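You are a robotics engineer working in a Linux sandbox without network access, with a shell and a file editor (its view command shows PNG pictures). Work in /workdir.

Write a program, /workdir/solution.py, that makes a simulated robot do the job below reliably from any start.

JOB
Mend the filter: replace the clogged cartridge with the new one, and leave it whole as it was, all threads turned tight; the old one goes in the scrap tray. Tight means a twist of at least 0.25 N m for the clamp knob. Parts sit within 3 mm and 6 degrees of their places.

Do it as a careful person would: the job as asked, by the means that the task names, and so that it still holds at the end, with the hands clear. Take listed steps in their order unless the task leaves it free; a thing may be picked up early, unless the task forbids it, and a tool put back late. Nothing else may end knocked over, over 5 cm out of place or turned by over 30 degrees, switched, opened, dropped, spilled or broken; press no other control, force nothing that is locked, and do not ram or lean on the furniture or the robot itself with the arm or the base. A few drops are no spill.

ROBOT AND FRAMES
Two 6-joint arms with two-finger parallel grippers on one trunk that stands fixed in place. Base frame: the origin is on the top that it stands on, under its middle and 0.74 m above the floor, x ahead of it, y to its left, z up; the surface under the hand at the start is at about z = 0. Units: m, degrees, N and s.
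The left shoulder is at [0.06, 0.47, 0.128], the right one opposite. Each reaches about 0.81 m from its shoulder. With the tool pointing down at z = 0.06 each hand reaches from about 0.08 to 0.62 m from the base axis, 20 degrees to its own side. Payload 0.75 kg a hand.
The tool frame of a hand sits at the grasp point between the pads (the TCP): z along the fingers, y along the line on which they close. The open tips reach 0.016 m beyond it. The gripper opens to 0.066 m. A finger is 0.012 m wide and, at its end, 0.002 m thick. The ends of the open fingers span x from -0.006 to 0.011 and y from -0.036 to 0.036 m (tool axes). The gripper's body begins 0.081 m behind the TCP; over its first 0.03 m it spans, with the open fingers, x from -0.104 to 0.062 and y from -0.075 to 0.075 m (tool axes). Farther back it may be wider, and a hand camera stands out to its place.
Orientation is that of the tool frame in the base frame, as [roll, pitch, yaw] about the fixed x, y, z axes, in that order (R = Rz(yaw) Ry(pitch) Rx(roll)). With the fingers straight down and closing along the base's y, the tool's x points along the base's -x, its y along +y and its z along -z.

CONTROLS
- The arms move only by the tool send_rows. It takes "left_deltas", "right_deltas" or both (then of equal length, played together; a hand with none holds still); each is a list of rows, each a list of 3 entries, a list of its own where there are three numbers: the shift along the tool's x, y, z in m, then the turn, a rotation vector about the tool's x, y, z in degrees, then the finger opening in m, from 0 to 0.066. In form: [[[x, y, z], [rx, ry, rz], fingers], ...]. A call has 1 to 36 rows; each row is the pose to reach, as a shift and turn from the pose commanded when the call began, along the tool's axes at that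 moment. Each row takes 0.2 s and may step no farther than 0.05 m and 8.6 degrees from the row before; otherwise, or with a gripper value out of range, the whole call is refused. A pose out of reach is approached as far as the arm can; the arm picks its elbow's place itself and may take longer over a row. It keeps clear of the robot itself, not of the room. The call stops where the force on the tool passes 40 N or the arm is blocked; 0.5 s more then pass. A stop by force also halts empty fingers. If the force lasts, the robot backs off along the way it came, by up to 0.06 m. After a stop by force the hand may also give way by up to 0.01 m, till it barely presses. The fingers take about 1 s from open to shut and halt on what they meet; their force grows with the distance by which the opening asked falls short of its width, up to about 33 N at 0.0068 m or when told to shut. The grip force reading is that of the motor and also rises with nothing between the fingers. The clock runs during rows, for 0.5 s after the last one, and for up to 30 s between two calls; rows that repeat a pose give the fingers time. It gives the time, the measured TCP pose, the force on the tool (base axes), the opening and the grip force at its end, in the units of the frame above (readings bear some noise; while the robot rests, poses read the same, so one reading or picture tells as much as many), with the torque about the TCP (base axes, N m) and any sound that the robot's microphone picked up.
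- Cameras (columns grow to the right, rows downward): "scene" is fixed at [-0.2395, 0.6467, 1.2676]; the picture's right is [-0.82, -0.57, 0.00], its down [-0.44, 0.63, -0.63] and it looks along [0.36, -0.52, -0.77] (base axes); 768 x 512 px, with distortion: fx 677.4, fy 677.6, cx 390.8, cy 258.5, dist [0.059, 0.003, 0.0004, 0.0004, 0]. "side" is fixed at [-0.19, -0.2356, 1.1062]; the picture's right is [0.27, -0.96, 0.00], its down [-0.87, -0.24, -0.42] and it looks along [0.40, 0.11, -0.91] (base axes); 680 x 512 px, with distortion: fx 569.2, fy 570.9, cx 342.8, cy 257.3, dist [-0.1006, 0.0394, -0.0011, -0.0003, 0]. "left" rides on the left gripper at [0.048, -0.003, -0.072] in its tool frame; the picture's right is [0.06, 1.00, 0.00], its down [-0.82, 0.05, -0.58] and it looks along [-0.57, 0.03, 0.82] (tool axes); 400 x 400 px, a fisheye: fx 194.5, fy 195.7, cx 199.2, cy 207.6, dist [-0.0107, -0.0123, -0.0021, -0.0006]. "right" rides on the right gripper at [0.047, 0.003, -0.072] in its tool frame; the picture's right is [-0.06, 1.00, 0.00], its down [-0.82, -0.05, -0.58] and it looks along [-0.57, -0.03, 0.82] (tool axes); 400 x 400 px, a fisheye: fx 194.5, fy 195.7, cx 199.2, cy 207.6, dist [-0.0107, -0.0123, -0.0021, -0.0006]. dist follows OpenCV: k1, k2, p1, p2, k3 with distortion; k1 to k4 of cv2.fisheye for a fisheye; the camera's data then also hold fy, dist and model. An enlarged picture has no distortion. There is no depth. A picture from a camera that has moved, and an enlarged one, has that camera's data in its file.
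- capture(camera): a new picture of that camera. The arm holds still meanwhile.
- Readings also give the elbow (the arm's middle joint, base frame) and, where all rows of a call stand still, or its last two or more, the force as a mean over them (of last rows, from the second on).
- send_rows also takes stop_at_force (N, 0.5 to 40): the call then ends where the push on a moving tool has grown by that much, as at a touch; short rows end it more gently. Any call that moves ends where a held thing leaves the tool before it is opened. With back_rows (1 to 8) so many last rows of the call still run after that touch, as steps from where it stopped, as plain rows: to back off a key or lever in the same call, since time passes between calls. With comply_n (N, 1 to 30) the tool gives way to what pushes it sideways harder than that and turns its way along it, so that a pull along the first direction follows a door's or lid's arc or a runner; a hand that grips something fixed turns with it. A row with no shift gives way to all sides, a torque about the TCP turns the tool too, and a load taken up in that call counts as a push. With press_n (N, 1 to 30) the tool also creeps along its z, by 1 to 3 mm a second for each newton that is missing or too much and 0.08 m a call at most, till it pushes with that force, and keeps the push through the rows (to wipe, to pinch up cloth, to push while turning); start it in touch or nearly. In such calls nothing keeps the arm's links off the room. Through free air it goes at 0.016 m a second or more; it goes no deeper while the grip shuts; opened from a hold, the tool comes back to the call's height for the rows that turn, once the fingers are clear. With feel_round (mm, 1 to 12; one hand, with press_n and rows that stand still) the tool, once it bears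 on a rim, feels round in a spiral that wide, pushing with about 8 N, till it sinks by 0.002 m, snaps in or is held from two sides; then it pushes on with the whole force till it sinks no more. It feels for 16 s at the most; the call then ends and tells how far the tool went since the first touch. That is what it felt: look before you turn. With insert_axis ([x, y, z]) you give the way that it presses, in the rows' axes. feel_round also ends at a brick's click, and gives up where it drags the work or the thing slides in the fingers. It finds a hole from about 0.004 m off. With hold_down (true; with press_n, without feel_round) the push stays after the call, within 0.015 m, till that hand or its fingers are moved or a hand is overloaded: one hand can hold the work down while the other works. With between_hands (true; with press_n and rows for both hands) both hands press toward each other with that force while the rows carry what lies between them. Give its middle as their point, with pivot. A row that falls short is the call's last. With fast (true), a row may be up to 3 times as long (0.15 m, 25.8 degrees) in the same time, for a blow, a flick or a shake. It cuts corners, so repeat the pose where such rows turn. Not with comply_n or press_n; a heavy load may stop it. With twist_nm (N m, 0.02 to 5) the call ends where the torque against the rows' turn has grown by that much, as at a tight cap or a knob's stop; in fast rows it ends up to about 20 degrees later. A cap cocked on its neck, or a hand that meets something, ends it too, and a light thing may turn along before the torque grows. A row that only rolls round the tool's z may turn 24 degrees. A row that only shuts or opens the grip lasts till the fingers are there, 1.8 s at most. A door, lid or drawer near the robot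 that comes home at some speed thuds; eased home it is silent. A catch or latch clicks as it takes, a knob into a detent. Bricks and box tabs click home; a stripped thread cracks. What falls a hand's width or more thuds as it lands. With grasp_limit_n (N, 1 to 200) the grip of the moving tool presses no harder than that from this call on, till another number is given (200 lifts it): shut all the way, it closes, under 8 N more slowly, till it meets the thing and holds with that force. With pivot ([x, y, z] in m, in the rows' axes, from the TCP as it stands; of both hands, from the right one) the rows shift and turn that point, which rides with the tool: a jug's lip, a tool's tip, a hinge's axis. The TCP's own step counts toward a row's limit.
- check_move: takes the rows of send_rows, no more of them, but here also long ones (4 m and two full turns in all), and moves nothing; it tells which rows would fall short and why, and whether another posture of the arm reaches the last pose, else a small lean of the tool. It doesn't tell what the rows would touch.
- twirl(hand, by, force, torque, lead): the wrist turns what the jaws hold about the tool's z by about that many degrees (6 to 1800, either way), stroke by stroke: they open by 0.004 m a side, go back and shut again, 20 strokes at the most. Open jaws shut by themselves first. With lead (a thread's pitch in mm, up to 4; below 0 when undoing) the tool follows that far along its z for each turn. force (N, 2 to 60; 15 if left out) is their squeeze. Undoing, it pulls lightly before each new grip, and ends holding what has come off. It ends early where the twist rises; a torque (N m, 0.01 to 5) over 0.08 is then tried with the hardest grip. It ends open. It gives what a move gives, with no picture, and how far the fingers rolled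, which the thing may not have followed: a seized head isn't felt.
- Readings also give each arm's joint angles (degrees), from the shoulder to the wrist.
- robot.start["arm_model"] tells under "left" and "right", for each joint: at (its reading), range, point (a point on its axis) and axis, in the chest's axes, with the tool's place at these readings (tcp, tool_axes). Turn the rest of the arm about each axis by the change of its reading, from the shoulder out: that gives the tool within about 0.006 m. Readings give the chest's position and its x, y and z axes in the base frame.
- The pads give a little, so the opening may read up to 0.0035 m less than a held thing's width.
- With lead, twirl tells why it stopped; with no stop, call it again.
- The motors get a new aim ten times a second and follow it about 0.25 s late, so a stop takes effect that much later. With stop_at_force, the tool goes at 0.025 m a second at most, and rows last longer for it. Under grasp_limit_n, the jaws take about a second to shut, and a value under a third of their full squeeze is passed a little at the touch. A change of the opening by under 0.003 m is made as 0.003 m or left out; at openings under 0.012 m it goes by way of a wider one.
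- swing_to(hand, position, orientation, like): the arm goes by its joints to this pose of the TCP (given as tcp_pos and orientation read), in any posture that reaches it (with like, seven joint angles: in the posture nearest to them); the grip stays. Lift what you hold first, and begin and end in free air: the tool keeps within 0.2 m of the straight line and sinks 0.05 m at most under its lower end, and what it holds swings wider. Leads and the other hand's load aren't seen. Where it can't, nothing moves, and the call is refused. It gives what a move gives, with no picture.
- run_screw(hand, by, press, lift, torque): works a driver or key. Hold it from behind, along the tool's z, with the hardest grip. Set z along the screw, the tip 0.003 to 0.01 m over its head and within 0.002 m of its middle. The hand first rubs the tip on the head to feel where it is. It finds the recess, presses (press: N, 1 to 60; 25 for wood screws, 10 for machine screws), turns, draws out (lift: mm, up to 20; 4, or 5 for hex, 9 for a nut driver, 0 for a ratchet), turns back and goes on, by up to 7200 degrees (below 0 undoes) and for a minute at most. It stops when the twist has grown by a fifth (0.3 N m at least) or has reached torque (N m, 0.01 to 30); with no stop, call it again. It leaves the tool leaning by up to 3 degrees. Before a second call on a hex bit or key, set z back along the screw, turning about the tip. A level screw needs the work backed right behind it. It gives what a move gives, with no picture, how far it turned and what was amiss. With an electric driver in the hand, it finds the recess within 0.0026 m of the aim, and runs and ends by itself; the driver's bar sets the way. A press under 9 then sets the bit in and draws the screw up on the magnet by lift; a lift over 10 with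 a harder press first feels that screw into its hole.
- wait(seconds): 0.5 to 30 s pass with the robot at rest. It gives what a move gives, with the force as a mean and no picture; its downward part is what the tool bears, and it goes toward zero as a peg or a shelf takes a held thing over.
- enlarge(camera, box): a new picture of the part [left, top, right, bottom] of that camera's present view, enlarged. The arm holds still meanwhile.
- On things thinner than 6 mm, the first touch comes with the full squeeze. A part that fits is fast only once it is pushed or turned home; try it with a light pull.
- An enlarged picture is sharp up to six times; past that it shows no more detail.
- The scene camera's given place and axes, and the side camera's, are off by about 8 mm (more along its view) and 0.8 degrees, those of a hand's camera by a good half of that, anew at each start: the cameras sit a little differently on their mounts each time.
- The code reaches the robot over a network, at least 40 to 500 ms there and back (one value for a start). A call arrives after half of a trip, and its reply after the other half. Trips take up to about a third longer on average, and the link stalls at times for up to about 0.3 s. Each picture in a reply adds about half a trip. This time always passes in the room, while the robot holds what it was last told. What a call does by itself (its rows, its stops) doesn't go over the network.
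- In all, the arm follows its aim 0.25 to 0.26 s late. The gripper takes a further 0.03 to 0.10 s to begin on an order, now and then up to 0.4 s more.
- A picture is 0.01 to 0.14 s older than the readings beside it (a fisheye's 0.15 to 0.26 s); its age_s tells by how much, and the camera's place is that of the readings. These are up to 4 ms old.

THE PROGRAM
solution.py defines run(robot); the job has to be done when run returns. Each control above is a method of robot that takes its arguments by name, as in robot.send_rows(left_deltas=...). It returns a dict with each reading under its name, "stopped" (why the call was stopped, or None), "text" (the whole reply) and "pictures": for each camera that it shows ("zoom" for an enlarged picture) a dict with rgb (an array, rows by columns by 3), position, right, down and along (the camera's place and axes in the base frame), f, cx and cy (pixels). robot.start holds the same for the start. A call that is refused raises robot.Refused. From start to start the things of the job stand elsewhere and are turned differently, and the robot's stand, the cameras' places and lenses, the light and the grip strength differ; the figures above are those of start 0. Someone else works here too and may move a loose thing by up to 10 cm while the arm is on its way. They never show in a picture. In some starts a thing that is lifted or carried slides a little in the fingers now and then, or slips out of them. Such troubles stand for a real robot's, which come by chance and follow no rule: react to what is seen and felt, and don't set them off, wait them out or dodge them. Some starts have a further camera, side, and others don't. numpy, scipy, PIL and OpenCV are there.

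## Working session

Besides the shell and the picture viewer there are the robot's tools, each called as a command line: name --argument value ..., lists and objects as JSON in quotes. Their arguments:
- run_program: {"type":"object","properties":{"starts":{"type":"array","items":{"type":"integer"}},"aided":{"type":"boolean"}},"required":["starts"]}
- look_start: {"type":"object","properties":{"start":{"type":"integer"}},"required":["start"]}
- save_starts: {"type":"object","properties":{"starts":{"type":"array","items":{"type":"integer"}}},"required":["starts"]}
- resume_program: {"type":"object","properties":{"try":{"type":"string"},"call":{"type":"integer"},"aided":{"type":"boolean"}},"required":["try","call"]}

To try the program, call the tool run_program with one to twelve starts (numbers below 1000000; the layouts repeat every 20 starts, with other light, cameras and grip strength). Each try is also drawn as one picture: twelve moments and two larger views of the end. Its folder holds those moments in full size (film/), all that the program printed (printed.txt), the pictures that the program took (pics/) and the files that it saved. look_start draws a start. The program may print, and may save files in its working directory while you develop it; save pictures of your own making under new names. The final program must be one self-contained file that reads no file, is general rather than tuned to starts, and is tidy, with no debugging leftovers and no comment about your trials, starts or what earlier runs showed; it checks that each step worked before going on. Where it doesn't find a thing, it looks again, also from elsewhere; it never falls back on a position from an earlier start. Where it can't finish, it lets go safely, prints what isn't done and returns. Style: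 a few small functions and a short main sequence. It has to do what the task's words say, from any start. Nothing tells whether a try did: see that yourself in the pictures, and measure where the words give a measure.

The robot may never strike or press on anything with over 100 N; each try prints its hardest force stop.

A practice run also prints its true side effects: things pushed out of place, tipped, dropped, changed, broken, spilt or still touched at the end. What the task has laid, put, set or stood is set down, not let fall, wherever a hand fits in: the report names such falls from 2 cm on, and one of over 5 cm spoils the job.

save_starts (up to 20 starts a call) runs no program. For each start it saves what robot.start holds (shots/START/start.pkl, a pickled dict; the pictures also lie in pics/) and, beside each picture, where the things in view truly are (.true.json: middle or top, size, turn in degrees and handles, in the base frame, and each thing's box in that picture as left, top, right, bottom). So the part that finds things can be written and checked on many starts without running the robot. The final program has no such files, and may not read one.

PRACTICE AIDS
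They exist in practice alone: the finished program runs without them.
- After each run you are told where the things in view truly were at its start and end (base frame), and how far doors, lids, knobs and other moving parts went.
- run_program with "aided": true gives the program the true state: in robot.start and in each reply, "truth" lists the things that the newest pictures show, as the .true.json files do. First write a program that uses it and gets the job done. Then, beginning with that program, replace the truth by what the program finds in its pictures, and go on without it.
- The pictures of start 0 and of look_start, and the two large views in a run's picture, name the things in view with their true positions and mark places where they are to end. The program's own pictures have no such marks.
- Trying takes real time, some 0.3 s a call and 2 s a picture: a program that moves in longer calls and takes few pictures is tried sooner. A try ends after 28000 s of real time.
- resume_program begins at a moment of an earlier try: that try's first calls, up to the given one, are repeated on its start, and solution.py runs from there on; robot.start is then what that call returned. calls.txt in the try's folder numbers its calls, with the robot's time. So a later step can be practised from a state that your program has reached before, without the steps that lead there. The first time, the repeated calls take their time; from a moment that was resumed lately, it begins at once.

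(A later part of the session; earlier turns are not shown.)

```bash
cd /workdir && sed -n 420,800p solution.py
```

```text
    ray = poses[0][0] - view.origin
    step, scale = max(0.001, search / 40), view.f / np.linalg.norm(ray)
    maps, tint = edge_maps(view, max(step * scale, 1.5)), thing.tint(view.rgb)
    likely = ndimage.maximum_filter(tint * maps.max(0) > 0.4 + view.hidden, int(2 * thing.radius * scale) + 1)
    shifts = ((grid(search, step) @ across(unit(ray)))[..., None, :] + np.linspace(-0.6, 0.6, 41)[:, None] * ray).reshape(-1, 3)
    shifts = shifts[(apart(shifts, 0) <= search) & (np.abs(shifts[:, 2]) <= rise)]
    patches, matches = np.round(shifts / (0.15 * np.linalg.norm(ray))) @ [1, 100, 10000], []
    for top, axis in poses:
        hopeful, scores = likely[view.cells(view.pixels(top + shifts))], np.zeros(len(shifts))
        for patch in np.unique(patches[hopeful]):
            chosen = hopeful & (patches == patch)
            scores[chosen] = agreement(view, maps, tint, thing, top + shifts[chosen], axis)
        matches.append((scores.max(), top + shifts[scores.argmax()], axis))
    return sorted(matches, key=lambda entry: -entry[0])


def edge_offsets(view, pixels, normals, reach):
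    """How far along each normal the nearest clear edge lies, in pixels, and whether there is one."""
    steps = np.arange(-int(2 * reach) - 4, int(2 * reach) + 5) * 0.5
    line = pixels[:, None] + steps[:, None] * normals[:, None]
    beside = normals[:, None, ::-1] * [1, -1]
    profile = np.mean([view.colours(line + k * beside) for k in (-1.5, 0, 1.5)], 0)
    slope = np.linalg.norm(ndimage.gaussian_filter1d(profile, 2, 1, order=1), axis=-1)
    slope /= profile.mean((1, 2))[:, None] + 30
    before, middle, after = slope[:, :-2], slope[:, 1:-1], slope[:, 2:]
    peaks = (middle > before) & (middle >= after) & (middle > 0.005)
    merit = peaks * np.sqrt(np.minimum(middle, 0.04)) * np.exp(-(steps[1:-1] / reach) ** 2)
    k = np.arange(len(pixels)), merit.argmax(1)
    shift = 0.25 * (before[k] - after[k]) / np.minimum(before[k] - 2 * middle[k] + after[k], -1e-9)
    return steps[1:-1][k[1]] + shift * peaks[k], peaks[k] & view.shows(pixels)


def fit_outline(view, part, top, axis, lean):
    """Refine a part's top and axis on its edges; lean is how far the axis may be off. Also gives the share found."""
    (points, tangents, _), frame = part.outline(top, axis, view.origin, 72), across(axis)
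    millimetre = 0.001 * view.f / ((top - view.origin) @ view.axes[:, 2])
    placed = lambda x, p: top + x[:3] * 0.001 + p @ turn(lean * x[3:] @ frame).T
    x = np.zeros(5)
    for reach in np.maximum(np.array([2.0, 2.0, 1.2, 0.7, 0.5]) * millimetre, 1.5):
        pixels = view.pixels(placed(x, points))
        normals = unit(view.pixels(placed(x, points + 1e-4 * tangents)) - pixels)[:, ::-1] * [-1, 1]
        offsets, found = edge_offsets(view, pixels, normals, reach)
        misses = lambda x: ((view.pixels(placed(x, points)) - pixels) * normals).sum(1) - offsets
        x = least_squares(lambda x: np.r_[misses(x)[found] / (0.25 * reach), 0.05 * x[:3], x[3:]], x, loss="cauchy", ftol=1e-3).x
    agree = found & (np.abs(misses(x)) < max(0.35 * millimetre, 0.8))
    share = (found * np.exp(-(misses(x) / max(0.4 * millimetre, 1.0)) ** 2)).sum() / max(view.shows(pixels).sum(), 60)
    return share, top + x[:3] * 0.001, turn(lean * x[3:] @ frame) @ axis


def refine(view, part, score, top, axis, lean):
    if abs(axis[2]) < 0.7:
        score, top, axis = match(view, part, [(top, turn(a * UP) @ axis) for a in np.radians(range(-12, 13, 3))], 0.008, 0.008)[0]
    fits = [fit_outline(view, part, top + depth * (top - view.origin), axis, lean) for depth in (-0.04, -0.02, 0, 0.02, 0.04)]
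    return score, *max(fits, key=lambda fit: fit[0])


def recognise(view, part, poses, search, lean=0.02, least=0.5):
    """Look for the part near any of the poses and put it where it is; tells whether it was seen."""
    fits = []
    for score, top, axis in match(view, part, poses, search):
        if not fits or score > 0.45 and all(axis @ fit[3] < 0.7 for fit in fits):
            fits.append(refine(view, part, score, top, axis, lean))
    score, share, top, axis = max(fits, key=lambda fit: fit[0] + fit[1])
    if score < least or share < 0.6 or not any(abs(top[2] - t[2]) < 0.02 and axis @ a > 0.9 for t, a in poses):
        return False
    part.put(top, axis)
    return True


def candidates(view, part, poses, search):
    """The likeliest places for the middle of the part."""
    places = []
    for score, top, axis in match(view, part, poses, search):
        middle = top - 0.5 * part.height * axis
        if score > 0.55 and all(apart(middle, place) > 0.02 for place in places):
            places.append(middle)
    return places[:3]


def recognise_tray(view, tray, poses, search, least=0.7):
    score, top, axis = match(view, tray, poses, search, 0.012)[0]
    if score > least:
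        tray.top, tray.axis = at(top, tray.height), axis
    return score > least


class Table:
    """A map of the table top: room is the distance to the border of what was seen bare, below zero outside it."""

    def __init__(self):
        self.cells = grid(0.8, 0.005) @ np.eye(2, 3)
        self.room, self.heights = np.full(self.cells.shape[:2], -1.0), None

    def add(self, view):
        detail = np.abs(ndimage.gaussian_laplace(np.log(view.rgb.mean(-1) + 15), 1.3))
        regions, _ = ndimage.label(ndimage.minimum_filter(detail < max(0.015, 7 * np.median(detail)), 15))
        widest = ndimage.maximum_filter(regions == np.bincount(regions.ravel(), minlength=2)[1:].argmax() + 1, 19)
        pixels = view.pixels(self.cells)
        bare = (self.room > 0) | (widest[view.cells(pixels)] & view.shows(pixels))
        bare = ndimage.binary_closing(bare, iterations=2)
        self.room = 0.005 * (ndimage.distance_transform_edt(bare) - ndimage.distance_transform_edt(~bare))

    def read(self, layer, points):
        return ndimage.map_coordinates(layer, (points - self.cells[0, 0])[:, :2].T / 0.005, order=1, mode="nearest")

    def bears(self, point):
        """Whether the point lies on bare table or is closely surrounded by it."""
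        return (ndimage.binary_fill_holes(self.room > -0.015) & (self.room > -0.04)).flat[apart(self.cells, point).argmin()]

    def guess_heights(self, known):
        """Away from the known points, what is not bare may rise steeply ahead and have sheer sides."""
        unknown = np.all([self.room < 0, self.cells[..., 0] > 0.2] + [apart(self.cells, point) > 0.11 for point in known], 0)
        widened = ndimage.maximum_filter(1.0 * unknown, (3, 15))
        self.heights = 0.27 * widened * ndimage.uniform_filter1d(widened, 31, 0, origin=15)

    def headroom(self, points):
        """How far the points stay above whatever stands there; the guessed heights count for little."""
        guessed = (points[:, 2] - self.read(self.heights, points)).min()
        return min((points[:, 2] - np.clip(-1.6 * self.read(self.room, points), 0, 0.27)).min(), max(guessed, 0.05 * guessed))


def find_fingers(arm, view):
    """Where the TCP lies in the camera's axes, from the outline of the fingertips."""
    grey = view.rgb.mean(-1)
    dark = grey < (np.percentile(grey, 3) + np.percentile(grey, 60)) / 2
    distance = ndimage.distance_transform_edt(~dark) - ndimage.distance_transform_edt(dark)
    distance = ndimage.gaussian_filter(distance - 0.5 * np.sign(distance), 1)
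    places = np.r_[np.linspace(0.6, 0.98, 12), np.linspace(1.1, 2.9, 20), np.linspace(3.02, 3.3, 12)]
    edge = np.vstack([np.array([np.interp(places, range(6), c) for c in finger.T]).T for finger in fingers(arm.width)])

    def misses(shift):
        local = (edge - arm.mount[0] - 0.001 * shift) @ arm.mount[1]
        pixels = view.centre + view.f * local[:, :2] / local[:, 2:]
        return ndimage.map_coordinates(distance, pixels.T[::-1], order=1, mode="nearest")

    fits = [least_squares(misses, least_squares(misses, guess, loss="soft_l1").x, loss="cauchy")
            for guess in ([0.0, 0, 0], [4.0, 4, 0], [4.0, -4, 0], [-4.0, 4, 0], [-4.0, -4, 0])]
    best = min(fits, key=lambda fit: fit.cost)
    return -(arm.mount[0] + 0.001 * best.x) @ arm.mount[1]


def fit_errors(arm, tcp, sights, target):
    spreads = np.r_[np.radians([1, 0.7, 0.7, 4, 4, 4]), [0.005] * 3, np.radians([0.4] * 3), 0.015, 0.015, 0.0003]

    def misses(x):
        error, point = (x * spreads)[:12], target + (x * spreads)[12:]
        seen = -(arm.mount[0] + error[6:9]) @ turn(error[9:]) @ arm.mount[1]
        rows = [x, (seen - tcp) / 0.0003]
        for q, local in sights:
            origin, axes = arm.camera(q, error)
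            ray = unit(local)
            rows.append(np.vstack([across(ray) / 0.00025, ray / 0.001]) @ ((point - origin) @ axes - local))
        return np.concatenate(rows)

    fit = least_squares(misses, np.r_[arm.error, 0, 0, 0] / spreads)
    arm.error = (fit.x * spreads)[:12]
    return target + (fit.x * spreads)[12:], np.abs(fit.fun[18:]).max()


ROD_TIP, CLEAR = 0.149, 0.17
PAD = np.array([0.003, 0, 0.004])
BODY = np.mgrid[-0.104:0.062:9j, -0.075:0.075:9j, -0.081:-0.221:5j].reshape(3, -1).T
HAND = np.vstack([BODY] + [finger[2] + share * (finger - finger[2]) for finger in fingers(OPEN) for share in np.linspace(0.2, 1.7, 7)])


def leant(arm, point, R, degrees, bearing=0):
    """The axes tilted away from the shoulder, or towards a bearing from that way."""
    return turn(np.radians(degrees) * level(arm.heading(point) + np.radians(bearing - 90))) @ R


def raised(arm, p, R, z):
    """The pose lifted to z, leaning outwards as far as the reach demands."""
    for lean in (0, 8, 16, 24, 32):
        for back in (0, 0.02, 0.05, 0.09):
            pose = at(p, max(z, p[2])) - back * level(arm.heading(p)) * (lean > 10), leant(arm, p, R, lean)
            if arm.posture(*pose) is not None:
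                return pose
    raise Failed(f"the hand cannot get over {np.round(p, 3)}")


def detour(arm, start, end):
    """A point, if one is needed, by which to go round the mast, the arm's base and what stands on the table."""
    def cost(via):
        way = np.vstack([np.linspace(a, b, 20) for a, b in zip([start, *via], [*via, end])])
        risk = ((0.16 - apart(way, 0)).clip(0) + (0.2 - apart(way, arm.shoulder)).clip(0)
                + 0.3 * (way[:, 2] < 0.29) * (0.05 - arm.table.read(arm.table.room, way)).clip(0, 0.12))
        return apart(way[1:], way[:-1]) @ (1 + 130 * risk[1:]) + 0.05 * len(via)

    headings, z = np.linspace(arm.heading(start), arm.heading(end), 7), min(start[2], end[2])
    return min([[]] + [[at(arm.shoulder + r * level(h), z)] for h in headings for r in np.linspace(0.21, 0.45, 7)], key=cost)


def travel(arm, p, R):
    """Go to the pose over the top of the filter and the parts."""
    now, axes = arm.pose()
    if apart(p, now) > 0.035 or np.linalg.norm(turn_between(axes, R)) > 0.2:
        high = CLEAR + max(arm.held.height - arm.held.grip if arm.held else 0, 0.035)
        if now[2] < high - 0.012:
            arm.move(*raised(arm, now, axes, min(now[2] + 0.04, high - 0.005)), speed=0.08)
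            arm.move(*raised(arm, now, axes, high))
        over = raised(arm, p, R, high)
        for point in detour(arm, arm.pose()[0], over[0]):
            arm.move(*raised(arm, point, turn((arm.heading(point) - arm.heading(p)) * UP) @ R, point[2]))
        arm.move(*over)
        if p[2] >= high:
            return
    arm.move(p, R)


def withdraw(arm):
    travel(arm, at(arm.shoulder + 0.24 * level(0), 0.32), downward(0))


def creep(arm, p, R, step=0.003):
    """Go up or down to p in short steps; tells whether the hand got there without being held back."""
    start = arm.pose()[0][2]
    way = np.sign(p[2] - start)
    for z in np.linspace(start, p[2], int(abs(p[2] - start) / step) + 2)[1:]:
        arm.move(at(p, z), R, free=False)
        if not -13 < arm.force[2] < 9.5 or way * (z - arm.pose()[0][2]) > 0.007:
            return False
    return True


def lookout(arm, point):
    """A pose high up and clear of the mast from which the hand camera sees the point."""
    heading, distance = arm.heading(point), apart(point, arm.shoulder) + 0.04
    for reach in np.linspace(np.clip(distance, 0.22, 0.42), 0.22, 10):
        p = at(arm.shoulder + reach * level(heading), 0.305)
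        if apart(p, np.array([-0.06, 0, 0])) > 0.2:
            return p, downward(heading, max(np.arctan2(distance - reach, 0.37 - point[2]), 0))


def sight(arm, part, search, lean=0.02):
    """Look closely round where the part is thought to be, and correct that; tells whether it is there."""
    rider, pose = part.rider, (part.top, part.axis)
    view = arm.look(np.vstack([ball(point, 0.7 * search) for point in part.solid()]))
    if not rider:
        return recognise(view, part, [pose], search, lean)
    if not recognise(view, rider, [(rider.top, rider.axis)], search, lean):
        return False
    foot = rider.foot
    view.hide(rider.solid())
    share, top, axis = fit_outline(view, part, foot, rider.axis, 0.01)
    part.put(top, axis)
    return share > 0.6 and apart(foot, top) < 0.0022


def regard(arm):
    """Measure how the part lies in the fingers."""
    if not sight(arm, arm.held, 0.01, 0.1):
        raise Failed(f"the {arm.held.name} does not sit right in the fingers")
    arm.hold(arm.held)


def carrying(arm, top, axis, R):
    """The pose nearest to R in which the held part has this top and axis."""
    R = bend(R @ arm.held_axis, axis) @ R
    return top - R @ arm.held_top, R


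def gripping(part, R, near):
    """The pose close to R that grips the part: at the top if it is upright, else beside the point near."""
    if part.axis[2] > 0.998:
        return part.top - part.grip * UP, R
    R = bend(R[:, 1], R[:, 1] - (R[:, 1] @ part.axis) * part.axis) @ R
    shift = np.clip((near - part.middle) @ part.axis, -0.024, 0.024) * (part.height > 0.05)
    p = part.top - part.grip * part.axis if part.axis[2] > 0.7 else part.middle + shift * part.axis - R @ PAD
    lowest = (p + np.vstack(fingers(OPEN)) @ R.T)[:, 2].min()
    return p + max(part.solid()[:, 2].min() + 0.002 - lowest, 0) * UP, R


def grips(arm, part, to_turn):
    """Groups of grips in order of choice. The slanted ones allow a quarter turn before the part is set down."""
    if abs(part.axis[2]) > 0.7:
        yaws, places = arm.heading(part.middle) + np.radians(range(0, 360, 30)), [part.middle]
    else:
        yaws, places = np.arctan2(-part.axis[1], -part.axis[0]) + np.array([0, np.pi]), [part.middle, part.top, part.foot]
    slanted = [downward(yaw, *np.radians(slant)) for yaw in yaws for slant in ((51, 0), (39, 180))
               if to_turn and (part.reversible or level(yaw) @ part.axis < 0.7)]
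    leaning = [[leant(arm, part.middle, downward(yaw), lean, bearing) for yaw in yaws for bearing in range(0, 360, 30)]
               for lean in (15, 30, 45)]
    square = [[R for R in hands if abs(R[:, 1] @ part.axis) < 0.1] for hands in leaning]
    for hands in (slanted, [downward(yaw) for yaw in yaws], *square):
        for place in places:
            yield [gripping(part, R, place) for R in hands]


def close_on(arm, part):
    arm.grip(0.0)
    if abs(arm.width + 0.001 - 2 * part.radius) > 0.004:
        raise Failed(f"the fingers missed the {part.name}")
    arm.hold(part)


def let_go(arm):
    p, R = arm.pose()
    arm.send([arm.q + SAG], free=False)
    arm.grip(min(arm.width + 0.022, OPEN))
    arm.move(p - 0.04 * R[:, 2], R, speed=0.05)


def lower(arm, floor=0.0):
    """Set the held part down squarely on what is right below it."""
    part = arm.held
    regard(arm)
    axis = UP * np.sign(part.axis[2]) if abs(part.axis[2]) > 0.7 else unit(at(part.axis, 0))
    top = part.resting(at(part.middle, floor), axis)
    p, R = carrying(arm, top, axis, arm.pose()[1])
    arm.move(p + 0.009 * UP, R, speed=0.05)
    creep(arm, p - 0.012 * UP, R)
    let_go(arm)
    part.put(at(part.top, top[2]), axis)


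def calibrate(arm, part, height):
    """Find the offsets of the joints and of the hand camera from views of the fingers and of a part of known height."""
    heading, views, sights, guess, axis = arm.heading(part.top), [], [], at(part.top, height), part.axis
    part.put(guess, axis)
    arm.opening = OPEN
    for swing in (0.15 * np.sign(heading), 0):
        travel(arm, at(arm.shoulder + 0.26 * level(heading + swing), 0.3), downward(heading + swing))
        p, R = arm.pose()
        views.append(arm.look(p + np.array([[0, -0.046, -0.005], [0, 0.046, -0.005], [0.01, 0, 0.025]]) @ R.T))
    views[0].rgb = np.maximum(views[0].rgb, views[1].rgb)
    tcp = find_fingers(arm, views[0])
    for *angles, aside, z in [(0, 0, 0, 0, 254), (0, 0, 0, 0, 229), (0, 0, 45, 0, 204), (0, 0, -45, 0, 204), (15, 0, 0, 0, 214),
                              (-15, 0, 0, 0, 214), (0, 15, 0, 0, 214), (0, -15, 0, 0, 214), (0, 0, 0, 40, 194), (0, 0, 0, 0, 184)]:
        hands = [leant(arm, guess, downward(heading), lean) @ turn(np.radians(angles)) for lean in (0, 10, 20, 30, 40)]
        poses = [(part.top - R @ [0.001 * aside, 0, 0.001 * z - height], R) for R in hands]
        for p, R in [pose for pose in poses if arm.posture(*pose) is not None][:1]:
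            with suppress(Failed):
                arm.move(p, R)
            if sight(arm, part, 0.025 if sights else 0.045, 0.05):
                origin, axes = arm.camera(arm.q, arm.error)
                sights.append((arm.q, (part.top - origin) @ axes))
                top, worst = fit_errors(arm, tcp, sights, guess)
                part.put(top, axis)
    if len(sights) < 7 or worst > 6:
        arm.error = np.zeros(12)
        raise Failed(f"the {part.name} was not seen well enough")


STROKE, ROOMY = np.radians(135), 0.005


class Bench:
    """The two arms and what is known of the things on the table."""

    def __init__(self, robot):
        self.tray, self.table, self.rod, self.tight = Tray(), Table(), None, True
        self.arms = [Arm(robot, side, self.table) for side in ("left", "right")]
        self.arm = self.worker = self.arms[0]
        self.parts = self.knob, self.bowl, self.ring, self.hood, self.old, self.new = filter_parts()
        self.chosen, self.shunned, self.doubted = [], [], []

    def use(self, arm):
        if arm is not self.arm:
            withdraw(self.arm)
        self.arm = arm

    def nearest(self, point):
        return min(self.arms, key=lambda arm: apart(point, arm.shoulder))

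    def overlook(self, point, size, short=0.0):
        """A view of what is within size of the point, from above it or a little short of it."""
        with suppress(Failed):
            travel(self.arm, *lookout(self.arm, point - short * level(self.arm.heading(point))))
        view = self.arm.look(ball(point, size))
        if self.rod is not None and size > 0.1:
            self.table.add(view)
        return view

    def tiles(self, around, span, size):
        points = around + sorted(grid(span, 1.1 * size).reshape(-1, 2) @ np.eye(2, 3), key=np.linalg.norm)
        return [point for point in points if -0.2 < point[0] < 0.55 and 0.1 < apart(point, self.arm.shoulder) < 0.8
                and self.arm.posture(*lookout(self.arm, point)) is not None]

    def sweep(self, around):
        """Views of the table outwards from around, with one hand and then with the other."""
        size = 0.38 * (0.375 - around[2])
```

```bash
cd /workdir && sed -n 800,1170p solution.py
```

```text
        size = 0.38 * (0.375 - around[2])
        for arm in [self.arm] + [arm for arm in self.arms if arm is not self.arm]:
            self.use(arm)
            for tile in self.tiles(around, 0.31, size):
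                yield self.overlook(tile, size), at(tile, 0), size

    def without_others(self, view, part):
        for other in self.parts:
            if other.top is not None and part not in (other, self.ring):
                view.hide(other.solid())
        return view

    def likely(self, place):
        """Whether a loose part can be there: on the table or in the tray, at a place that has not twice proved empty."""
        return self.rod is None or ((self.table.bears(place) or self.tray.surrounds(place)) and apart(place, self.rod) > 0.04
                                    and sum(apart(place, other) < 0.02 for other in self.doubted) < 2)

    def search(self, part, around, stances):
        """Sweep the table, looking closely at whatever resembles the part; the second round is more lenient."""
        for least, shift in ((0.68, 0), (0.58, 0.07)):
            for view, spot, size in self.sweep(around + [shift, shift, 0]):
                for place in filter(self.likely, candidates(self.without_others(view, part), part, stances(spot), size)):
                    close = self.without_others(self.arm.look(ball(place, np.hypot(part.radius, part.height / 2) + 0.025)), part)
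                    if recognise(close, part, stances(at(place, 0)), 0.025, least=least):
                        self.doubted.append(place)
                        return
            self.doubted.clear()
        raise Missing(f"the {part.name} is nowhere to be seen")

    def find(self, part, around):
        """Find a part that has fallen or been moved: on the rod, hanging on its tip, or on the table."""
        poses = [(at(self.rod, part.seat), UP)] + part.perches(self.rod)
        for short in (0.07, 0.04, 0.1) if apart(around, self.rod) < 0.1 else ():
            view = self.overlook(at(self.rod, part.seat + 0.015), 0.07, short)
            if recognise(view, part, poses, 0.028 if part in (self.knob, self.ring) else 0.012, lean=0.05, least=0.56):
                return
        on_hood = lambda spot: [(at(spot, self.hood.height + part.height), UP)] * (part is self.ring)
        self.search(part, at(around, 0.02), lambda spot: part.stances(spot) + on_hood(spot))

    def find_tray(self, around):
        views = self.sweep(at(around, self.tray.height))
        if not any(recognise_tray(view, self.tray, self.tray.stances(spot), size) for view, spot, size in views):
            raise Missing("the scrap tray is nowhere to be seen")

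    def obstacles(self, but):
        """Upright cylinders (x, y, top, radius) round everything except the part and the map's unknown ground."""
        fixed = [(0, 0, 0.09, 0.045), (-0.02, 0, 0.19, 0.04), (-0.08, 0, 1, 0.055), (*self.rod, 0.005), (*self.rod[:2], 0.035, 0.06)]
        fixed += [(*arm.shoulder, 0.07) for arm in self.arms] + [(*point, 0.008) for point in self.tray.rim()]
        loose = [part for part in self.parts if part.top is not None and part not in (but, but.rider)]
        return np.array(fixed + [(*end[:2], part.solid()[:, 2].max(), part.radius)
                                 for part in loose for end in (part.top, part.middle, part.foot)])

    def clearance(self, part, p, R):
        """The room round the open hand in this pose; one that is out of reach or has led to trouble counts as cramped."""
        if any(self.arm.posture(p + 0.055 * way, R) is None for way in (0, UP, -R[:, 2])):
            return -1
        points, obstacles = p + HAND[:, None] @ R.T, self.obstacles(part)
        gaps = np.maximum(apart(points, obstacles[:, :3]) - obstacles[:, 3], points[..., 2] - obstacles[:, 2])
        troubles = sum(np.linalg.norm(p - place) < 0.015 and np.linalg.norm(R - axes) < 0.3 for place, axes in self.shunned)
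        return min(gaps.min(), self.table.headroom(p + BODY @ R.T), 0.02) - 0.008 * troubles

    def choose(self, part, groups):
        """The best pose of the first group that has one clear of things; failing that, the clearest in reach."""
        self.table.guess_heights([self.rod, self.tray.top])
        rated = []
        for group in groups:
            for p, R in group:
                room = self.clearance(part, p, R)
                if room > -0.03:
                    rated.append((room > ROOMY, room - 0.003 * np.abs(self.arm.posture(p, R)[[3, 5]]).sum(), p, R))
            if any(clear for clear, *_ in rated):
                break
        if not rated:
            raise Failed(f"the hand cannot get at the {part.name}")
        best = max(rated, key=lambda entry: entry[:2])
        self.chosen, self.arm.cramped = [best[2:]], not best[0]
        return best[2:]

    def free_spots(self, part, arms):
        """Bare places that these arms reach, the roomiest and handiest first."""
        bare = self.table.room > part.radius + 0.01
        spots, obstacles = self.table.cells[bare], self.obstacles(part)
        reach = np.array([apart(spots, arm.shoulder) for arm in arms])
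        gaps = apart(spots[:, None], obstacles[:, :3]) - obstacles[:, 3]
        merit = (np.minimum(self.table.room[bare], 0.08) + (gaps - np.where(obstacles[:, 2] > 0.1, 0.11, 0.06)).min(1).clip(None, 0)
                 - 0.3 * (reach - 0.4).clip(0).max(0) - 0.12 * apart(spots, self.rod) - 0.25 * np.abs(spots[:, 0] - spots[:, 0].clip(0.2, 0.33)))
        merit[(reach.min(0) < 0.22) | (reach.max(0) > 0.57) | (gaps.min(1) < part.radius + 0.015)] = -np.inf
        chosen = []
        while merit.max(initial=-np.inf) > -np.inf and len(chosen) < 24:
            chosen.append(spots[merit.argmax()])
            merit[apart(spots, chosen[-1]) < 0.05] = -np.inf
        return chosen

    def on_rod(self, part):
        return apart(part.middle, self.rod) < 0.6 * part.radius and part.axis[2] > 0.4

    def aside(self, part):
        return part is self.hood.rider or (apart(part.solid(), self.rod).min() > 0.045 and part.solid()[:, 2].min() < 0.014)

    def seated(self, part):
        return self.on_rod(part) and abs(part.top[2] - part.seat) < 0.0035 and (self.tight or part is not self.knob)

    def scrapped(self, part):
        return self.tray.surrounds(part.solid())


def survey(bench):
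    """Find the filter, calibrate the arm next to it, and look over the table."""
    knob, guess = bench.knob, np.array([0.2, 0.1, bench.knob.seat])
    withdraw(bench.arms[1])
    for attempt in range(3):
        bench.search(knob, guess + 0.04 * attempt * level(attempt), lambda spot: [(at(spot, knob.seat), UP)])
        knob.put(knob.top, UP)
        bench.worker = bench.nearest(knob.top)
        bench.use(bench.worker)
        with suppress(Failed):
            calibrate(bench.arm, knob, knob.seat)
            break
    else:
        raise Missing("the filter was not seen well enough")
    bench.rod, bench.hood.rider = at(knob.top, ROD_TIP), bench.ring
    for part in (knob, bench.bowl, bench.hood, bench.old):
        part.put(at(bench.rod, part.seat), UP)
    for reach, inwards in ((0.27, 75), (0.27, 35), (0.27, -5), (0.42, -10), (0.44, 15), (0.46, 40), (0.48, 65)):
        shoulder = bench.arm.shoulder
        bench.overlook(at(shoulder + reach * level(np.radians(inwards) * -np.sign(shoulder[1])), 0), 0.15)
    bench.find_tray(bench.rod * [1, -1.3, 0])
    bench.use(bench.worker)
    bench.search(bench.new, np.array([0.2, 0, 0.04]), bench.new.stances)


def grasp(bench, part, to_turn):
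    """Go over the part, look until it is seen to keep its place, and grip it."""
    arm = bench.arm
    arm.opening = min(2 * part.radius + 0.025, OPEN)
    p, R = bench.choose(part, grips(arm, part, to_turn))
    back = R[:, 2] / -R[2, 2] * (part.solid()[:, 2].max() - p[2] + 0.038)
    travel(arm, p - back, R)
    for look in range(4):
        if not sight(arm, part, 0.012 if look else 0.03):
            raise Failed(f"the {part.name} is not where it was")
        last, (p, R) = p, gripping(part, R, p + R @ PAD)
        if look and np.linalg.norm(p - last) < 0.004:
            bench.doubted.clear()
            with suppress(Failed):
                arm.move(p, R, speed=0.04)
                arm.settle(p, R, within=0.0007)
            if np.linalg.norm(arm.pose()[0] - p) > 0.008:
                raise Failed(f"something is in the way of the {part.name}")
            return close_on(arm, part)
        arm.move(p - 0.8 * back, R, speed=0.05)
        arm.settle(p - 0.8 * back, R, within=0.001)
    raise Failed(f"the {part.name} does not keep still")


def regrip(bench, angle):
    arm, knob = bench.arm, bench.knob
    arm.grip(0.05)
    arm.roll(angle)
    arm.settle(at(bench.rod, knob.top[2] - knob.grip), downward(arm.heading(bench.rod), 0, -angle), within=0.0007)
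    close_on(arm, knob)


def unscrew(bench):
    arm, knob, bench.tight = bench.arm, bench.knob, False
    for _ in range(16):
        regrip(bench, -STROKE)
        arm.roll(STROKE)
        regard(arm)
        p, R = arm.pose()
        if knob.top[2] > knob.seat + 0.007 and creep(arm, p + 0.012 * UP, R):
            return
    raise Failed("the clamp knob does not come off")


def screw_on(bench):
    """Turn the knob down stroke by stroke, and on in small steps until the twist is well over the idle one."""
    arm, idle = bench.arm, []
    for _ in range(16):
        arm.roll(-STROKE, twist_nm=0.25)
        if not arm.stopped:
            idle.append(arm.moment[2])
        for _ in range(10 if arm.stopped else 0):
            arm.roll(arm.aim[5] - 0.05)
            if arm.moment[2] > np.median(idle or 0.2) + 0.42:
                bench.tight = True
                return
        regard(arm)
        regrip(bench, STROKE)
    raise Failed("the clamp knob does not tighten")


def pick(bench, part, to_turn=False):
    """Take the part into the hand, off the rod if it is there."""
    arm = bench.arm
    if not arm.error.any():
        calibrate(arm, part, part.resting(np.zeros(3), part.axis)[2])
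        bench.find_tray(bench.tray.top)
    grasp(bench, part, to_turn)
    if bench.on_rod(part):
        if part is bench.knob:
            unscrew(bench)
        p, R = arm.pose()
        rise = CLEAR - part.solid()[:, 2].min()
        if part is bench.bowl and part.top[2] > ROD_TIP:
            p, R = carrying(arm, at(bench.rod, part.top[2]), UP, R)
        if not creep(arm, p + 0.008 * UP, R):
            raise Failed(f"the {part.name} sticks on the rod")
        arm.move(p + rise * UP, R, speed=0.04, free=False)


def can_stand_up(bench, part, spot, axis):
    """Whether there would be room for a slanted grip on the part if it lay there."""
    twin = copy(part)
    twin.rider = None
    twin.put(part.resting(spot, axis), axis)
    return any(bench.clearance(part, *pose) > 3 * ROOMY for pose in next(grips(bench.arm, twin, True)))


def placings(bench, spots):
    """Groups of poses that set the held part down: upright if the grip allows it, else ready to be stood up."""
    arm, part = bench.arm, bench.arm.held
    lying = [level(heading) for heading in np.radians(range(0, 360, 30))]
    for axes, choosy in (([UP], False), (lying, part is not bench.old), (lying + [-UP], False)):
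        for spot in spots:
            hands = [downward(arm.heading(spot) + yaw) for yaw in np.radians(range(0, 360, 15))]
            poses = [carrying(arm, part.resting(spot, axis), axis, R) for axis in axes
                     if not choosy or can_stand_up(bench, part, spot, axis) for R in hands]
            yield [(p, R) for p, R in poses if R[2, 2] < -0.55 and (len(axes) == 1 or abs(R[2, 1]) < 0.15)]


def hover(bench, spots):
    p, R = bench.choose(bench.arm.held, placings(bench, spots))
    travel(bench.arm, p + 0.04 * UP, R)


def set_down(bench, arms):
    hover(bench, bench.free_spots(bench.arm.held, arms))
    lower(bench.arm)


def slide_on(bench, part, roll):
    """Bring the held part over the rod's tip, feeling round for it if need be, and down as far as it goes."""
    arm, rod = bench.arm, bench.rod
    p, R = carrying(arm, at(rod, CLEAR + part.height), UP, downward(arm.heading(rod), 0, roll))
    travel(arm, p, R)
    for k in range(9):
        regard(arm)
        p, R = carrying(arm, rod + part.bore * UP + 0.001 * k ** 0.5 * level(2.4 * k), UP, R)
        if creep(arm, p + 0.005 * UP, R, 0.009):
            arm.settle(p + 0.003 * UP, R, arm.held_top - part.bore * arm.held_axis)
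            creep(arm, p - 0.009 * UP, R)
        if part.top[2] < ROD_TIP + part.bore - 0.004:
            seat = p + (part.seat - ROD_TIP - part.bore) * UP
            if part.top[2] < part.seat + 0.02 or creep(arm, seat + 0.006 * UP, R, 0.009):
                creep(arm, seat - 0.012 * UP, R)
            return
        arm.move(arm.pose()[0] + 0.01 * UP, R, speed=0.03)
    raise Failed(f"the {part.name} does not go onto the rod")


def take(bench, part, arm, to_turn=False):
    """Have this arm pick the part, or else have the other one put it between the two; tells which."""
    if part is bench.hood and not bench.aside(bench.ring):
        persist(bench, bench.ring, put_aside, bench.aside)
    reaches = (apart(part.middle, arm.shoulder) < 0.6 and part.middle[0] > 0.1) or bench.nearest(part.middle) is arm
    bench.use(arm if reaches else bench.nearest(part.middle))
    pick(bench, part, to_turn and reaches)
    if not reaches:
        set_down(bench, bench.arms)
    return reaches


def put_aside(bench, part):
    if take(bench, part, bench.worker):
        set_down(bench, [bench.worker])


def put_on(bench, part):
    """One step towards having the part on the rod: clear it, stand it up, or fit it."""
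    to_turn = part.axis[2] < 0.7
    if take(bench, part, bench.worker, to_turn):
        if bench.arm.held_axis[2] > -0.99:
            return set_down(bench, [bench.worker])
        slide_on(bench, part, -STROKE * (part is bench.knob))
        if part is bench.knob:
            screw_on(bench)
        let_go(bench.arm)
        if not sight(bench.arm, part, 0.01):
            raise Failed(f"the {part.name} is not on its seat")


def put_in_tray(bench, part):
    """Set the part in the tray, or back on the table if the tray seems to have gone; then see where both are."""
    tray, spot = bench.tray, at(part.middle, 0)
    if take(bench, part, bench.worker if apart(tray.top, bench.worker.shoulder) < 0.57 else bench.nearest(tray.top)):
        hover(bench, [at(tray.top, tray.floor)])
        view, expected = bench.arm.look(ball(tray.top, 0.1) * [1, 1, 0] + tray.height * UP), tray.top
        view.hide(part.solid())
        if tray.steady or recognise_tray(view, tray, [(tray.top, tray.axis)], 0.02, least=0.5):
            lower(bench.arm, tray.floor)
        else:
            hover(bench, [spot])
            lower(bench.arm)
        bench.find_tray(tray.top)
        tray.steady = apart(tray.top, expected) < 0.015
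        bench.find(part, part.middle)


def release(bench):
    """Free the hand, setting down what it still holds."""
    arm, part = bench.arm, bench.arm.held
    with suppress(Failed):
        if part and not (bench.on_rod(part) and part.top[2] - part.height < ROD_TIP):
            hover(bench, bench.free_spots(part, [arm]))
    with suppress(Failed):
        if arm.held:
            p, R = arm.pose()
            creep(arm, p - (part.solid()[:, 2].min() + 0.01) * UP, R)
    arm.held = None
    with suppress(Failed):
        let_go(arm)


def refind(bench, part):
    """Find the part again. A ring that is found aloft has the hood under it."""
    ring, around = part.rider, part.middle
    if ring:
        part.rider = None
        bench.find(ring, around)
        if ring.axis[2] > 0.9 and ring.middle[2] > 0.026:
            part.put(ring.foot, UP)
            part.rider = ring if bench.seated(ring) else None
            return
    bench.find(part, around)


def persist(bench, part, act, done):
    """Act on the part until it is done, finding it anew after any mishap."""
    trouble = "it does not stay in place"
    for _ in range(12):
        if done(part):
            return
        try:
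            act(bench, part)
        except Failed as failure:
            trouble = failure
            bench.shunned += bench.chosen
            release(bench)
            refind(bench, part)
    raise Missing(f"gave up on the {part.name}: {trouble}")


def run(robot):
    bench = Bench(robot)
    undone = "the cartridge is not replaced"
    try:
        survey(bench)
        for part in (bench.knob, bench.bowl, bench.hood, bench.ring, bench.old):
            persist(bench, part, put_aside, bench.aside)
        undone = "the filter is not put together again"
        for part in (bench.new, bench.hood, bench.ring, bench.bowl, bench.knob):
            persist(bench, part, put_on, bench.seated)
        undone = "the clogged cartridge is not in the scrap tray"
        persist(bench, bench.old, put_in_tray, bench.scrapped)
    except (Failed, Missing) as failure:
        print(f"Not finished, {undone}: {failure}")
        release(bench)
    with suppress(Failed):
        withdraw(bench.arm)
```

run_program --starts '[200,201,202,203,204,205,206,207,208,209,210,211]' --aided false

```text
start 200: the program ran to its end; ended at 800 s after 558 calls; force stops 0; side effects: none; picture: runs/032_start200/film.png
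truly, at the start (base frame, m): new cartridge middle [0.152, 0.015, 0.036], turned -60.0 degrees; strainer hood middle [0.185, 0.15, 0.092], turned -90.0 degrees; filter bowl middle [0.185, 0.15, 0.082], turned -90.0 degrees; clamp knob middle [0.185, 0.15, 0.144], turned -90.0 degrees; clogged cartridge middle [0.185, 0.15, 0.066], turned -90.0 degrees; scrap tray top [0.131, -0.143, 0.004], turned -175.0 degrees; leaflet middle [0.492, 0.201, 0.133], turned -97.0 degrees
truly, at the end (base frame, m): new cartridge middle [0.185, 0.15, 0.066], turned -50.0 degrees; strainer hood middle [0.185, 0.15, 0.092], turned -105.0 degrees; filter bowl middle [0.184, 0.15, 0.082], turned -90.0 degrees; clamp knob middle [0.185, 0.15, 0.144], turned 151.0 degrees; clogged cartridge middle [0.13, -0.141, 0.04], turned -64.0 degrees; scrap tray top [0.131, -0.143, 0.004], turned -175.0 degrees; leaflet middle [0.492, 0.201, 0.133], turned -97.0 degrees

start 201: the program ran to its end; ended at 775 s after 548 calls; force stops 0; side effects: none; picture: runs/032_start201/film.png
truly, at the start (base frame, m): new cartridge middle [0.235, -0.041, 0.036], turned -127.0 degrees; strainer hood middle [0.185, 0.15, 0.092], turned -90.0 degrees; spacer ring middle [0.185, 0.15, 0.115], turned -90.0 degrees; filter bowl middle [0.185, 0.15, 0.082], turned -90.0 degrees; clamp knob middle [0.185, 0.15, 0.144], turned -90.0 degrees; clogged cartridge middle [0.185, 0.15, 0.066], turned -90.0 degrees; scrap tray top [0.195, -0.185, 0.004], turned -90.0 degrees; leaflet middle [0.463, 0.039, 0.133], turned -84.0 degrees; scrap tray middle [0.195, -0.185, 0.018], turned -90.0 degrees
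truly, at the end (base frame, m): new cartridge middle [0.186, 0.15, 0.066], turned -124.0 degrees; strainer hood middle [0.186, 0.15, 0.092], turned -87.0 degrees; spacer ring middle [0.185, 0.15, 0.115], turned -88.0 degrees; filter bowl middle [0.185, 0.149, 0.082], turned -99.0 degrees; clamp knob middle [0.185, 0.15, 0.144], turned 123.0 degrees; clogged cartridge middle [0.196, -0.188, 0.04], turned -175.0 degrees; scrap tray top [0.195, -0.185, 0.004], turned -90.0 degrees; scrap tray middle [0.195, -0.185, 0.018], turned -90.0 degrees

start 202: the program ran to its end; ended at 737 s after 507 calls; force stops 0; side effects: none; picture: runs/032_start202/film.png
truly, at the start (base frame, m): new cartridge middle [0.141, 0.125, 0.036], turned 161.0 degrees; strainer hood middle [0.285, 0.15, 0.092], turned -90.0 degrees; filter bowl middle [0.285, 0.15, 0.082], turned -90.0 degrees; clamp knob middle [0.285, 0.15, 0.144], turned -90.0 degrees; clogged cartridge middle [0.285, 0.15, 0.066], turned -90.0 degrees; scrap tray top [0.295, -0.185, 0.004], turned -90.0 degrees; leaflet middle [0.49, 0.196, 0.133], turned -92.0 degrees; scrap tray middle [0.295, -0.185, 0.018], turned -90.0 degrees
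truly, at the end (base frame, m): new cartridge middle [0.286, 0.15, 0.066], turned -178.0 degrees; strainer hood middle [0.285, 0.149, 0.092], turned -105.0 degrees; filter bowl middle [0.285, 0.151, 0.082], turned -91.0 degrees; clamp knob middle [0.285, 0.15, 0.144], turned 141.0 degrees; clogged cartridge middle [0.293, -0.185, 0.04], turned -166.0 degrees; scrap tray top [0.295, -0.185, 0.004], turned -90.0 degrees; leaflet middle [0.49, 0.196, 0.133], turned -92.0 degrees; scrap tray middle [0.295, -0.185, 0.018], turned -90.0 degrees

start 203: the program ran to its end; ended at 922 s after 559 calls; force stops 0; side effects: none; picture: runs/032_start203/film.png
truly, at the start (base frame, m): new cartridge middle [0.319, 0.017, 0.036], turned 128.0 degrees; strainer hood middle [0.285, 0.15, 0.092], turned -90.0 degrees; spacer ring middle [0.285, 0.15, 0.115], turned -90.0 degrees; filter bowl middle [0.285, 0.15, 0.082], turned -90.0 degrees; clamp knob middle [0.285, 0.15, 0.144], turned -90.0 degrees; clogged cartridge middle [0.285, 0.15, 0.066], turned -90.0 degrees; scrap tray top [0.218, -0.12, 0.004], turned 159.0 degrees; leaflet middle [0.478, 0.132, 0.133], turned -94.0 degrees
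truly, at the end (base frame, m): new cartridge middle [0.285, 0.149, 0.066], turned -106.0 degrees; strainer hood middle [0.285, 0.15, 0.092], turned -75.0 degrees; spacer ring middle [0.285, 0.15, 0.115], turned -75.0 degrees; filter bowl middle [0.285, 0.149, 0.082], turned -90.0 degrees; clamp knob middle [0.285, 0.15, 0.144], turned -124.0 degrees; clogged cartridge middle [0.221, -0.118, 0.04], turned -59.0 degrees; scrap tray top [0.218, -0.12, 0.004], turned 159.0 degrees; leaflet middle [0.478, 0.132, 0.133], turned -94.0 degrees

start 204: the program ran to its end; ended at 913 s after 620 calls; force stops 0; side effects: none; picture: runs/032_start204/film.png
truly, at the start (base frame, m): new cartridge middle [0.152, 0.035, 0.036], turned -121.0 degrees; strainer hood middle [0.285, 0.15, 0.092], turned -90.0 degrees; spacer ring middle [0.285, 0.15, 0.115], turned -90.0 degrees; filter bowl middle [0.285, 0.15, 0.082], turned -90.0 degrees; clamp knob middle [0.285, 0.15, 0.144], turned -90.0 degrees; clogged cartridge middle [0.285, 0.15, 0.066], turned -90.0 degrees; scrap tray top [0.295, -0.185, 0.004], turned -90.0 degrees; leaflet middle [0.518, 0.197, 0.133], turned -100.0 degrees; scrap tray middle [0.295, -0.185, 0.018], turned -90.0 degrees
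truly, at the end (base frame, m): new cartridge middle [0.286, 0.15, 0.066], turned -98.0 degrees; strainer hood middle [0.285, 0.151, 0.092], turned -105.0 degrees; spacer ring middle [0.285, 0.151, 0.115], turned -105.0 degrees; filter bowl middle [0.285, 0.151, 0.082], turned -17.0 degrees; clamp knob middle [0.285, 0.15, 0.144], turned -103.0 degrees; clogged cartridge middle [0.296, -0.181, 0.04], turned -127.0 degrees; scrap tray top [0.295, -0.185, 0.004], turned -90.0 degrees; leaflet middle [0.518, 0.197, 0.133], turned -100.0 degrees; scrap tray middle [0.295, -0.185, 0.018], turned -90.0 degrees

start 205: the program ran to its end; ended at 1150 s after 681 calls; force stops 0; side effects: none; picture: runs/032_start205/film.png
truly, at the start (base frame, m): new cartridge middle [0.182, -0.02, 0.036], turned -154.0 degrees; strainer hood middle [0.185, 0.15, 0.092], turned -90.0 degrees; filter bowl middle [0.185, 0.15, 0.082], turned -90.0 degrees; clamp knob middle [0.185, 0.15, 0.144], turned -90.0 degrees; clogged cartridge middle [0.185, 0.15, 0.066], turned -90.0 degrees; scrap tray top [0.195, -0.185, 0.004], turned -90.0 degrees; leaflet middle [0.412, 0.126, 0.133], turned -110.0 degrees; scrap tray middle [0.195, -0.185, 0.018], turned -90.0 degrees
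truly, at the end (base frame, m): new cartridge middle [0.184, 0.15, 0.066], turned -146.0 degrees; strainer hood middle [0.186, 0.15, 0.092], turned -118.0 degrees; filter bowl middle [0.185, 0.15, 0.082], turned -90.0 degrees; clamp knob middle [0.185, 0.15, 0.144], turned 173.0 degrees; clogged cartridge middle [0.196, -0.184, 0.04], turned 130.0 degrees; scrap tray top [0.195, -0.185, 0.004], turned -90.0 degrees; leaflet middle [0.412, 0.126, 0.133], turned -110.0 degrees; scrap tray middle [0.195, -0.185, 0.018], turned -90.0 degrees

start 206: the program ran to its end; ended at 893 s after 574 calls; force stops 0; side effects: none; picture: runs/032_start206/film.png
truly, at the start (base frame, m): new cartridge middle [0.211, -0.024, 0.036], turned -51.0 degrees; strainer hood middle [0.285, 0.15, 0.092], turned -90.0 degrees; spacer ring middle [0.285, 0.15, 0.115], turned -90.0 degrees; filter bowl middle [0.285, 0.15, 0.082], turned -90.0 degrees; clamp knob middle [0.285, 0.15, 0.144], turned -90.0 degrees; clogged cartridge middle [0.285, 0.15, 0.066], turned -90.0 degrees; scrap tray top [0.232, -0.145, 0.004], turned -87.0 degrees; leaflet middle [0.454, 0.063, 0.133], turned -97.0 degrees; scrap tray middle [0.232, -0.145, 0.018], turned -87.0 degrees
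truly, at the end (base frame, m): new cartridge middle [0.285, 0.151, 0.066], turned -34.0 degrees; strainer hood middle [0.285, 0.15, 0.092], turned -14.0 degrees; spacer ring middle [0.285, 0.15, 0.115], turned -9.0 degrees; filter bowl middle [0.285, 0.151, 0.082], turned -90.0 degrees; clamp knob middle [0.285, 0.15, 0.144], turned -169.0 degrees; clogged cartridge middle [0.233, -0.144, 0.04], turned -160.0 degrees; scrap tray top [0.232, -0.145, 0.004], turned -87.0 degrees

start 207: the program ran to its end; ended at 860 s after 554 calls; force stops 0; side effects: none; picture: runs/032_start207/film.png
truly, at the start (base frame, m): new cartridge middle [0.178, -0.004, 0.036], turned -76.0 degrees; strainer hood middle [0.185, 0.15, 0.092], turned -90.0 degrees; spacer ring middle [0.185, 0.15, 0.115], turned -90.0 degrees; filter bowl middle [0.185, 0.15, 0.082], turned -90.0 degrees; clamp knob middle [0.185, 0.15, 0.144], turned -90.0 degrees; clogged cartridge middle [0.185, 0.15, 0.066], turned -90.0 degrees; scrap tray top [0.195, -0.185, 0.004], turned -90.0 degrees; leaflet middle [0.407, 0.163, 0.133], turned -80.0 degrees; scrap tray middle [0.195, -0.185, 0.018], turned -90.0 degrees
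truly, at the end (base frame, m): new cartridge middle [0.185, 0.149, 0.066], turned -68.0 degrees; strainer hood middle [0.185, 0.15, 0.092], turned -147.0 degrees; spacer ring middle [0.185, 0.15, 0.115], turned -147.0 degrees; filter bowl middle [0.185, 0.149, 0.082], turned -81.0 degrees; clamp knob middle [0.185, 0.15, 0.144], turned 153.0 degrees; clogged cartridge middle [0.197, -0.183, 0.04], turned -65.0 degrees; scrap tray top [0.195, -0.185, 0.004], turned -90.0 degrees; leaflet middle [0.407, 0.163, 0.133], turned -80.0 degrees; scrap tray middle [0.195, -0.185, 0.018], turned -90.0 degrees

start 208: the program ran to its end; ended at 1207 s after 798 calls; force stops 1, the hardest at 40 N; side effects: none; picture: runs/032_start208/film.png
truly, at the start (base frame, m): new cartridge middle [0.13, -0.026, 0.036], turned 33.0 degrees; strainer hood middle [0.335, 0.1, 0.092], turned -90.0 degrees; filter bowl middle [0.335, 0.1, 0.082], turned -90.0 degrees; clamp knob middle [0.335, 0.1, 0.144], turned -90.0 degrees; clogged cartridge middle [0.335, 0.1, 0.066], turned -90.0 degrees; scrap tray top [0.345, -0.235, 0.004], turned -90.0 degrees; scrap tray middle [0.345, -0.235, 0.018], turned -90.0 degrees; leaflet middle [0.621, 0.047, 0.133], turned -96.0 degrees
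truly, at the end (base frame, m): new cartridge middle [0.336, 0.1, 0.066], turned 60.0 degrees; strainer hood middle [0.335, 0.101, 0.092], turned -151.0 degrees; filter bowl middle [0.334, 0.1, 0.082], turned -90.0 degrees; clamp knob middle [0.335, 0.1, 0.144], turned 63.0 degrees; clogged cartridge middle [0.348, -0.238, 0.04], turned -169.0 degrees; scrap tray top [0.345, -0.235, 0.004], turned -90.0 degrees; scrap tray middle [0.345, -0.235, 0.018], turned -90.0 degrees

start 209: the program ran to its end; ended at 825 s after 532 calls; force stops 0; side effects: none; picture: runs/032_start209/film.png
truly, at the start (base frame, m): new cartridge middle [0.176, 0.002, 0.036], turned 76.0 degrees; strainer hood middle [0.185, 0.15, 0.092], turned -90.0 degrees; spacer ring middle [0.185, 0.15, 0.115], turned -90.0 degrees; filter bowl middle [0.185, 0.15, 0.082], turned -90.0 degrees; clamp knob middle [0.185, 0.15, 0.144], turned -90.0 degrees; clogged cartridge middle [0.185, 0.15, 0.066], turned -90.0 degrees; scrap tray top [0.195, -0.185, 0.004], turned -90.0 degrees; leaflet middle [0.453, 0.24, 0.133], turned -79.0 degrees; scrap tray middle [0.195, -0.185, 0.018], turned -90.0 degrees
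truly, at the end (base frame, m): new cartridge middle [0.185, 0.15, 0.066], turned 83.0 degrees; strainer hood middle [0.184, 0.15, 0.092], turned -86.0 degrees; spacer ring middle [0.184, 0.15, 0.115], turned -86.0 degrees; filter bowl middle [0.185, 0.15, 0.082], turned -86.0 degrees; clamp knob middle [0.185, 0.15, 0.144], turned 141.0 degrees; clogged cartridge middle [0.196, -0.184, 0.04], turned -133.0 degrees; scrap tray top [0.195, -0.185, 0.004], turned -90.0 degrees; leaflet middle [0.453, 0.24, 0.133], turned -79.0 degrees; scrap tray middle [0.195, -0.185, 0.018], turned -90.0 degrees

start 210: the program ran to its end; ended at 831 s after 588 calls; force stops 0; side effects: none; picture: runs/032_start210/film.png
truly, at the start (base frame, m): new cartridge middle [0.206, -0.057, 0.036], turned 116.0 degrees; strainer hood middle [0.185, 0.15, 0.092], turned -90.0 degrees; filter bowl middle [0.185, 0.15, 0.082], turned -90.0 degrees; clamp knob middle [0.185, 0.15, 0.144], turned -90.0 degrees; clogged cartridge middle [0.185, 0.15, 0.066], turned -90.0 degrees; scrap tray top [0.195, -0.185, 0.004], turned -90.0 degrees; leaflet middle [0.436, 0.216, 0.133], turned -92.0 degrees; scrap tray middle [0.195, -0.185, 0.018], turned -90.0 degrees
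truly, at the end (base frame, m): new cartridge middle [0.185, 0.149, 0.066], turned 121.0 degrees; strainer hood middle [0.185, 0.149, 0.092], turned 16.0 degrees; filter bowl middle [0.185, 0.149, 0.082], turned -90.0 degrees; clamp knob middle [0.185, 0.15, 0.144], turned -124.0 degrees; clogged cartridge middle [0.197, -0.183, 0.04], turned 170.0 degrees; scrap tray top [0.195, -0.185, 0.004], turned -90.0 degrees; leaflet middle [0.436, 0.216, 0.133], turned -92.0 degrees; scrap tray middle [0.195, -0.185, 0.018], turned -90.0 degrees

start 211: the program ran to its end; ended at 864 s after 529 calls; force stops 0; side effects: none; picture: runs/032_start211/film.png
truly, at the start (base frame, m): new cartridge middle [0.143, -0.021, 0.036], turned 43.0 degrees; strainer hood middle [0.185, 0.15, 0.092], turned -90.0 degrees; filter bowl middle [0.185, 0.15, 0.082], turned -90.0 degrees; clamp knob middle [0.185, 0.15, 0.144], turned -90.0 degrees; clogged cartridge middle [0.185, 0.15, 0.066], turned -90.0 degrees; scrap tray top [0.195, -0.185, 0.004], turned -90.0 degrees; leaflet middle [0.425, 0.285, 0.133], turned -107.0 degrees; scrap tray middle [0.195, -0.185, 0.018], turned -90.0 degrees
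truly, at the end (base frame, m): new cartridge middle [0.185, 0.15, 0.066], turned 54.0 degrees; strainer hood middle [0.185, 0.15, 0.092], turned -73.0 degrees; filter bowl middle [0.186, 0.149, 0.082], turned -90.0 degrees; clamp knob middle [0.185, 0.15, 0.144], turned 154.0 degrees; clogged cartridge middle [0.198, -0.184, 0.04], turned -67.0 degrees; scrap tray top [0.195, -0.185, 0.004], turned -90.0 degrees; leaflet middle [0.425, 0.285, 0.133], turned -107.0 degrees; scrap tray middle [0.195, -0.185, 0.018], turned -90.0 degrees
```

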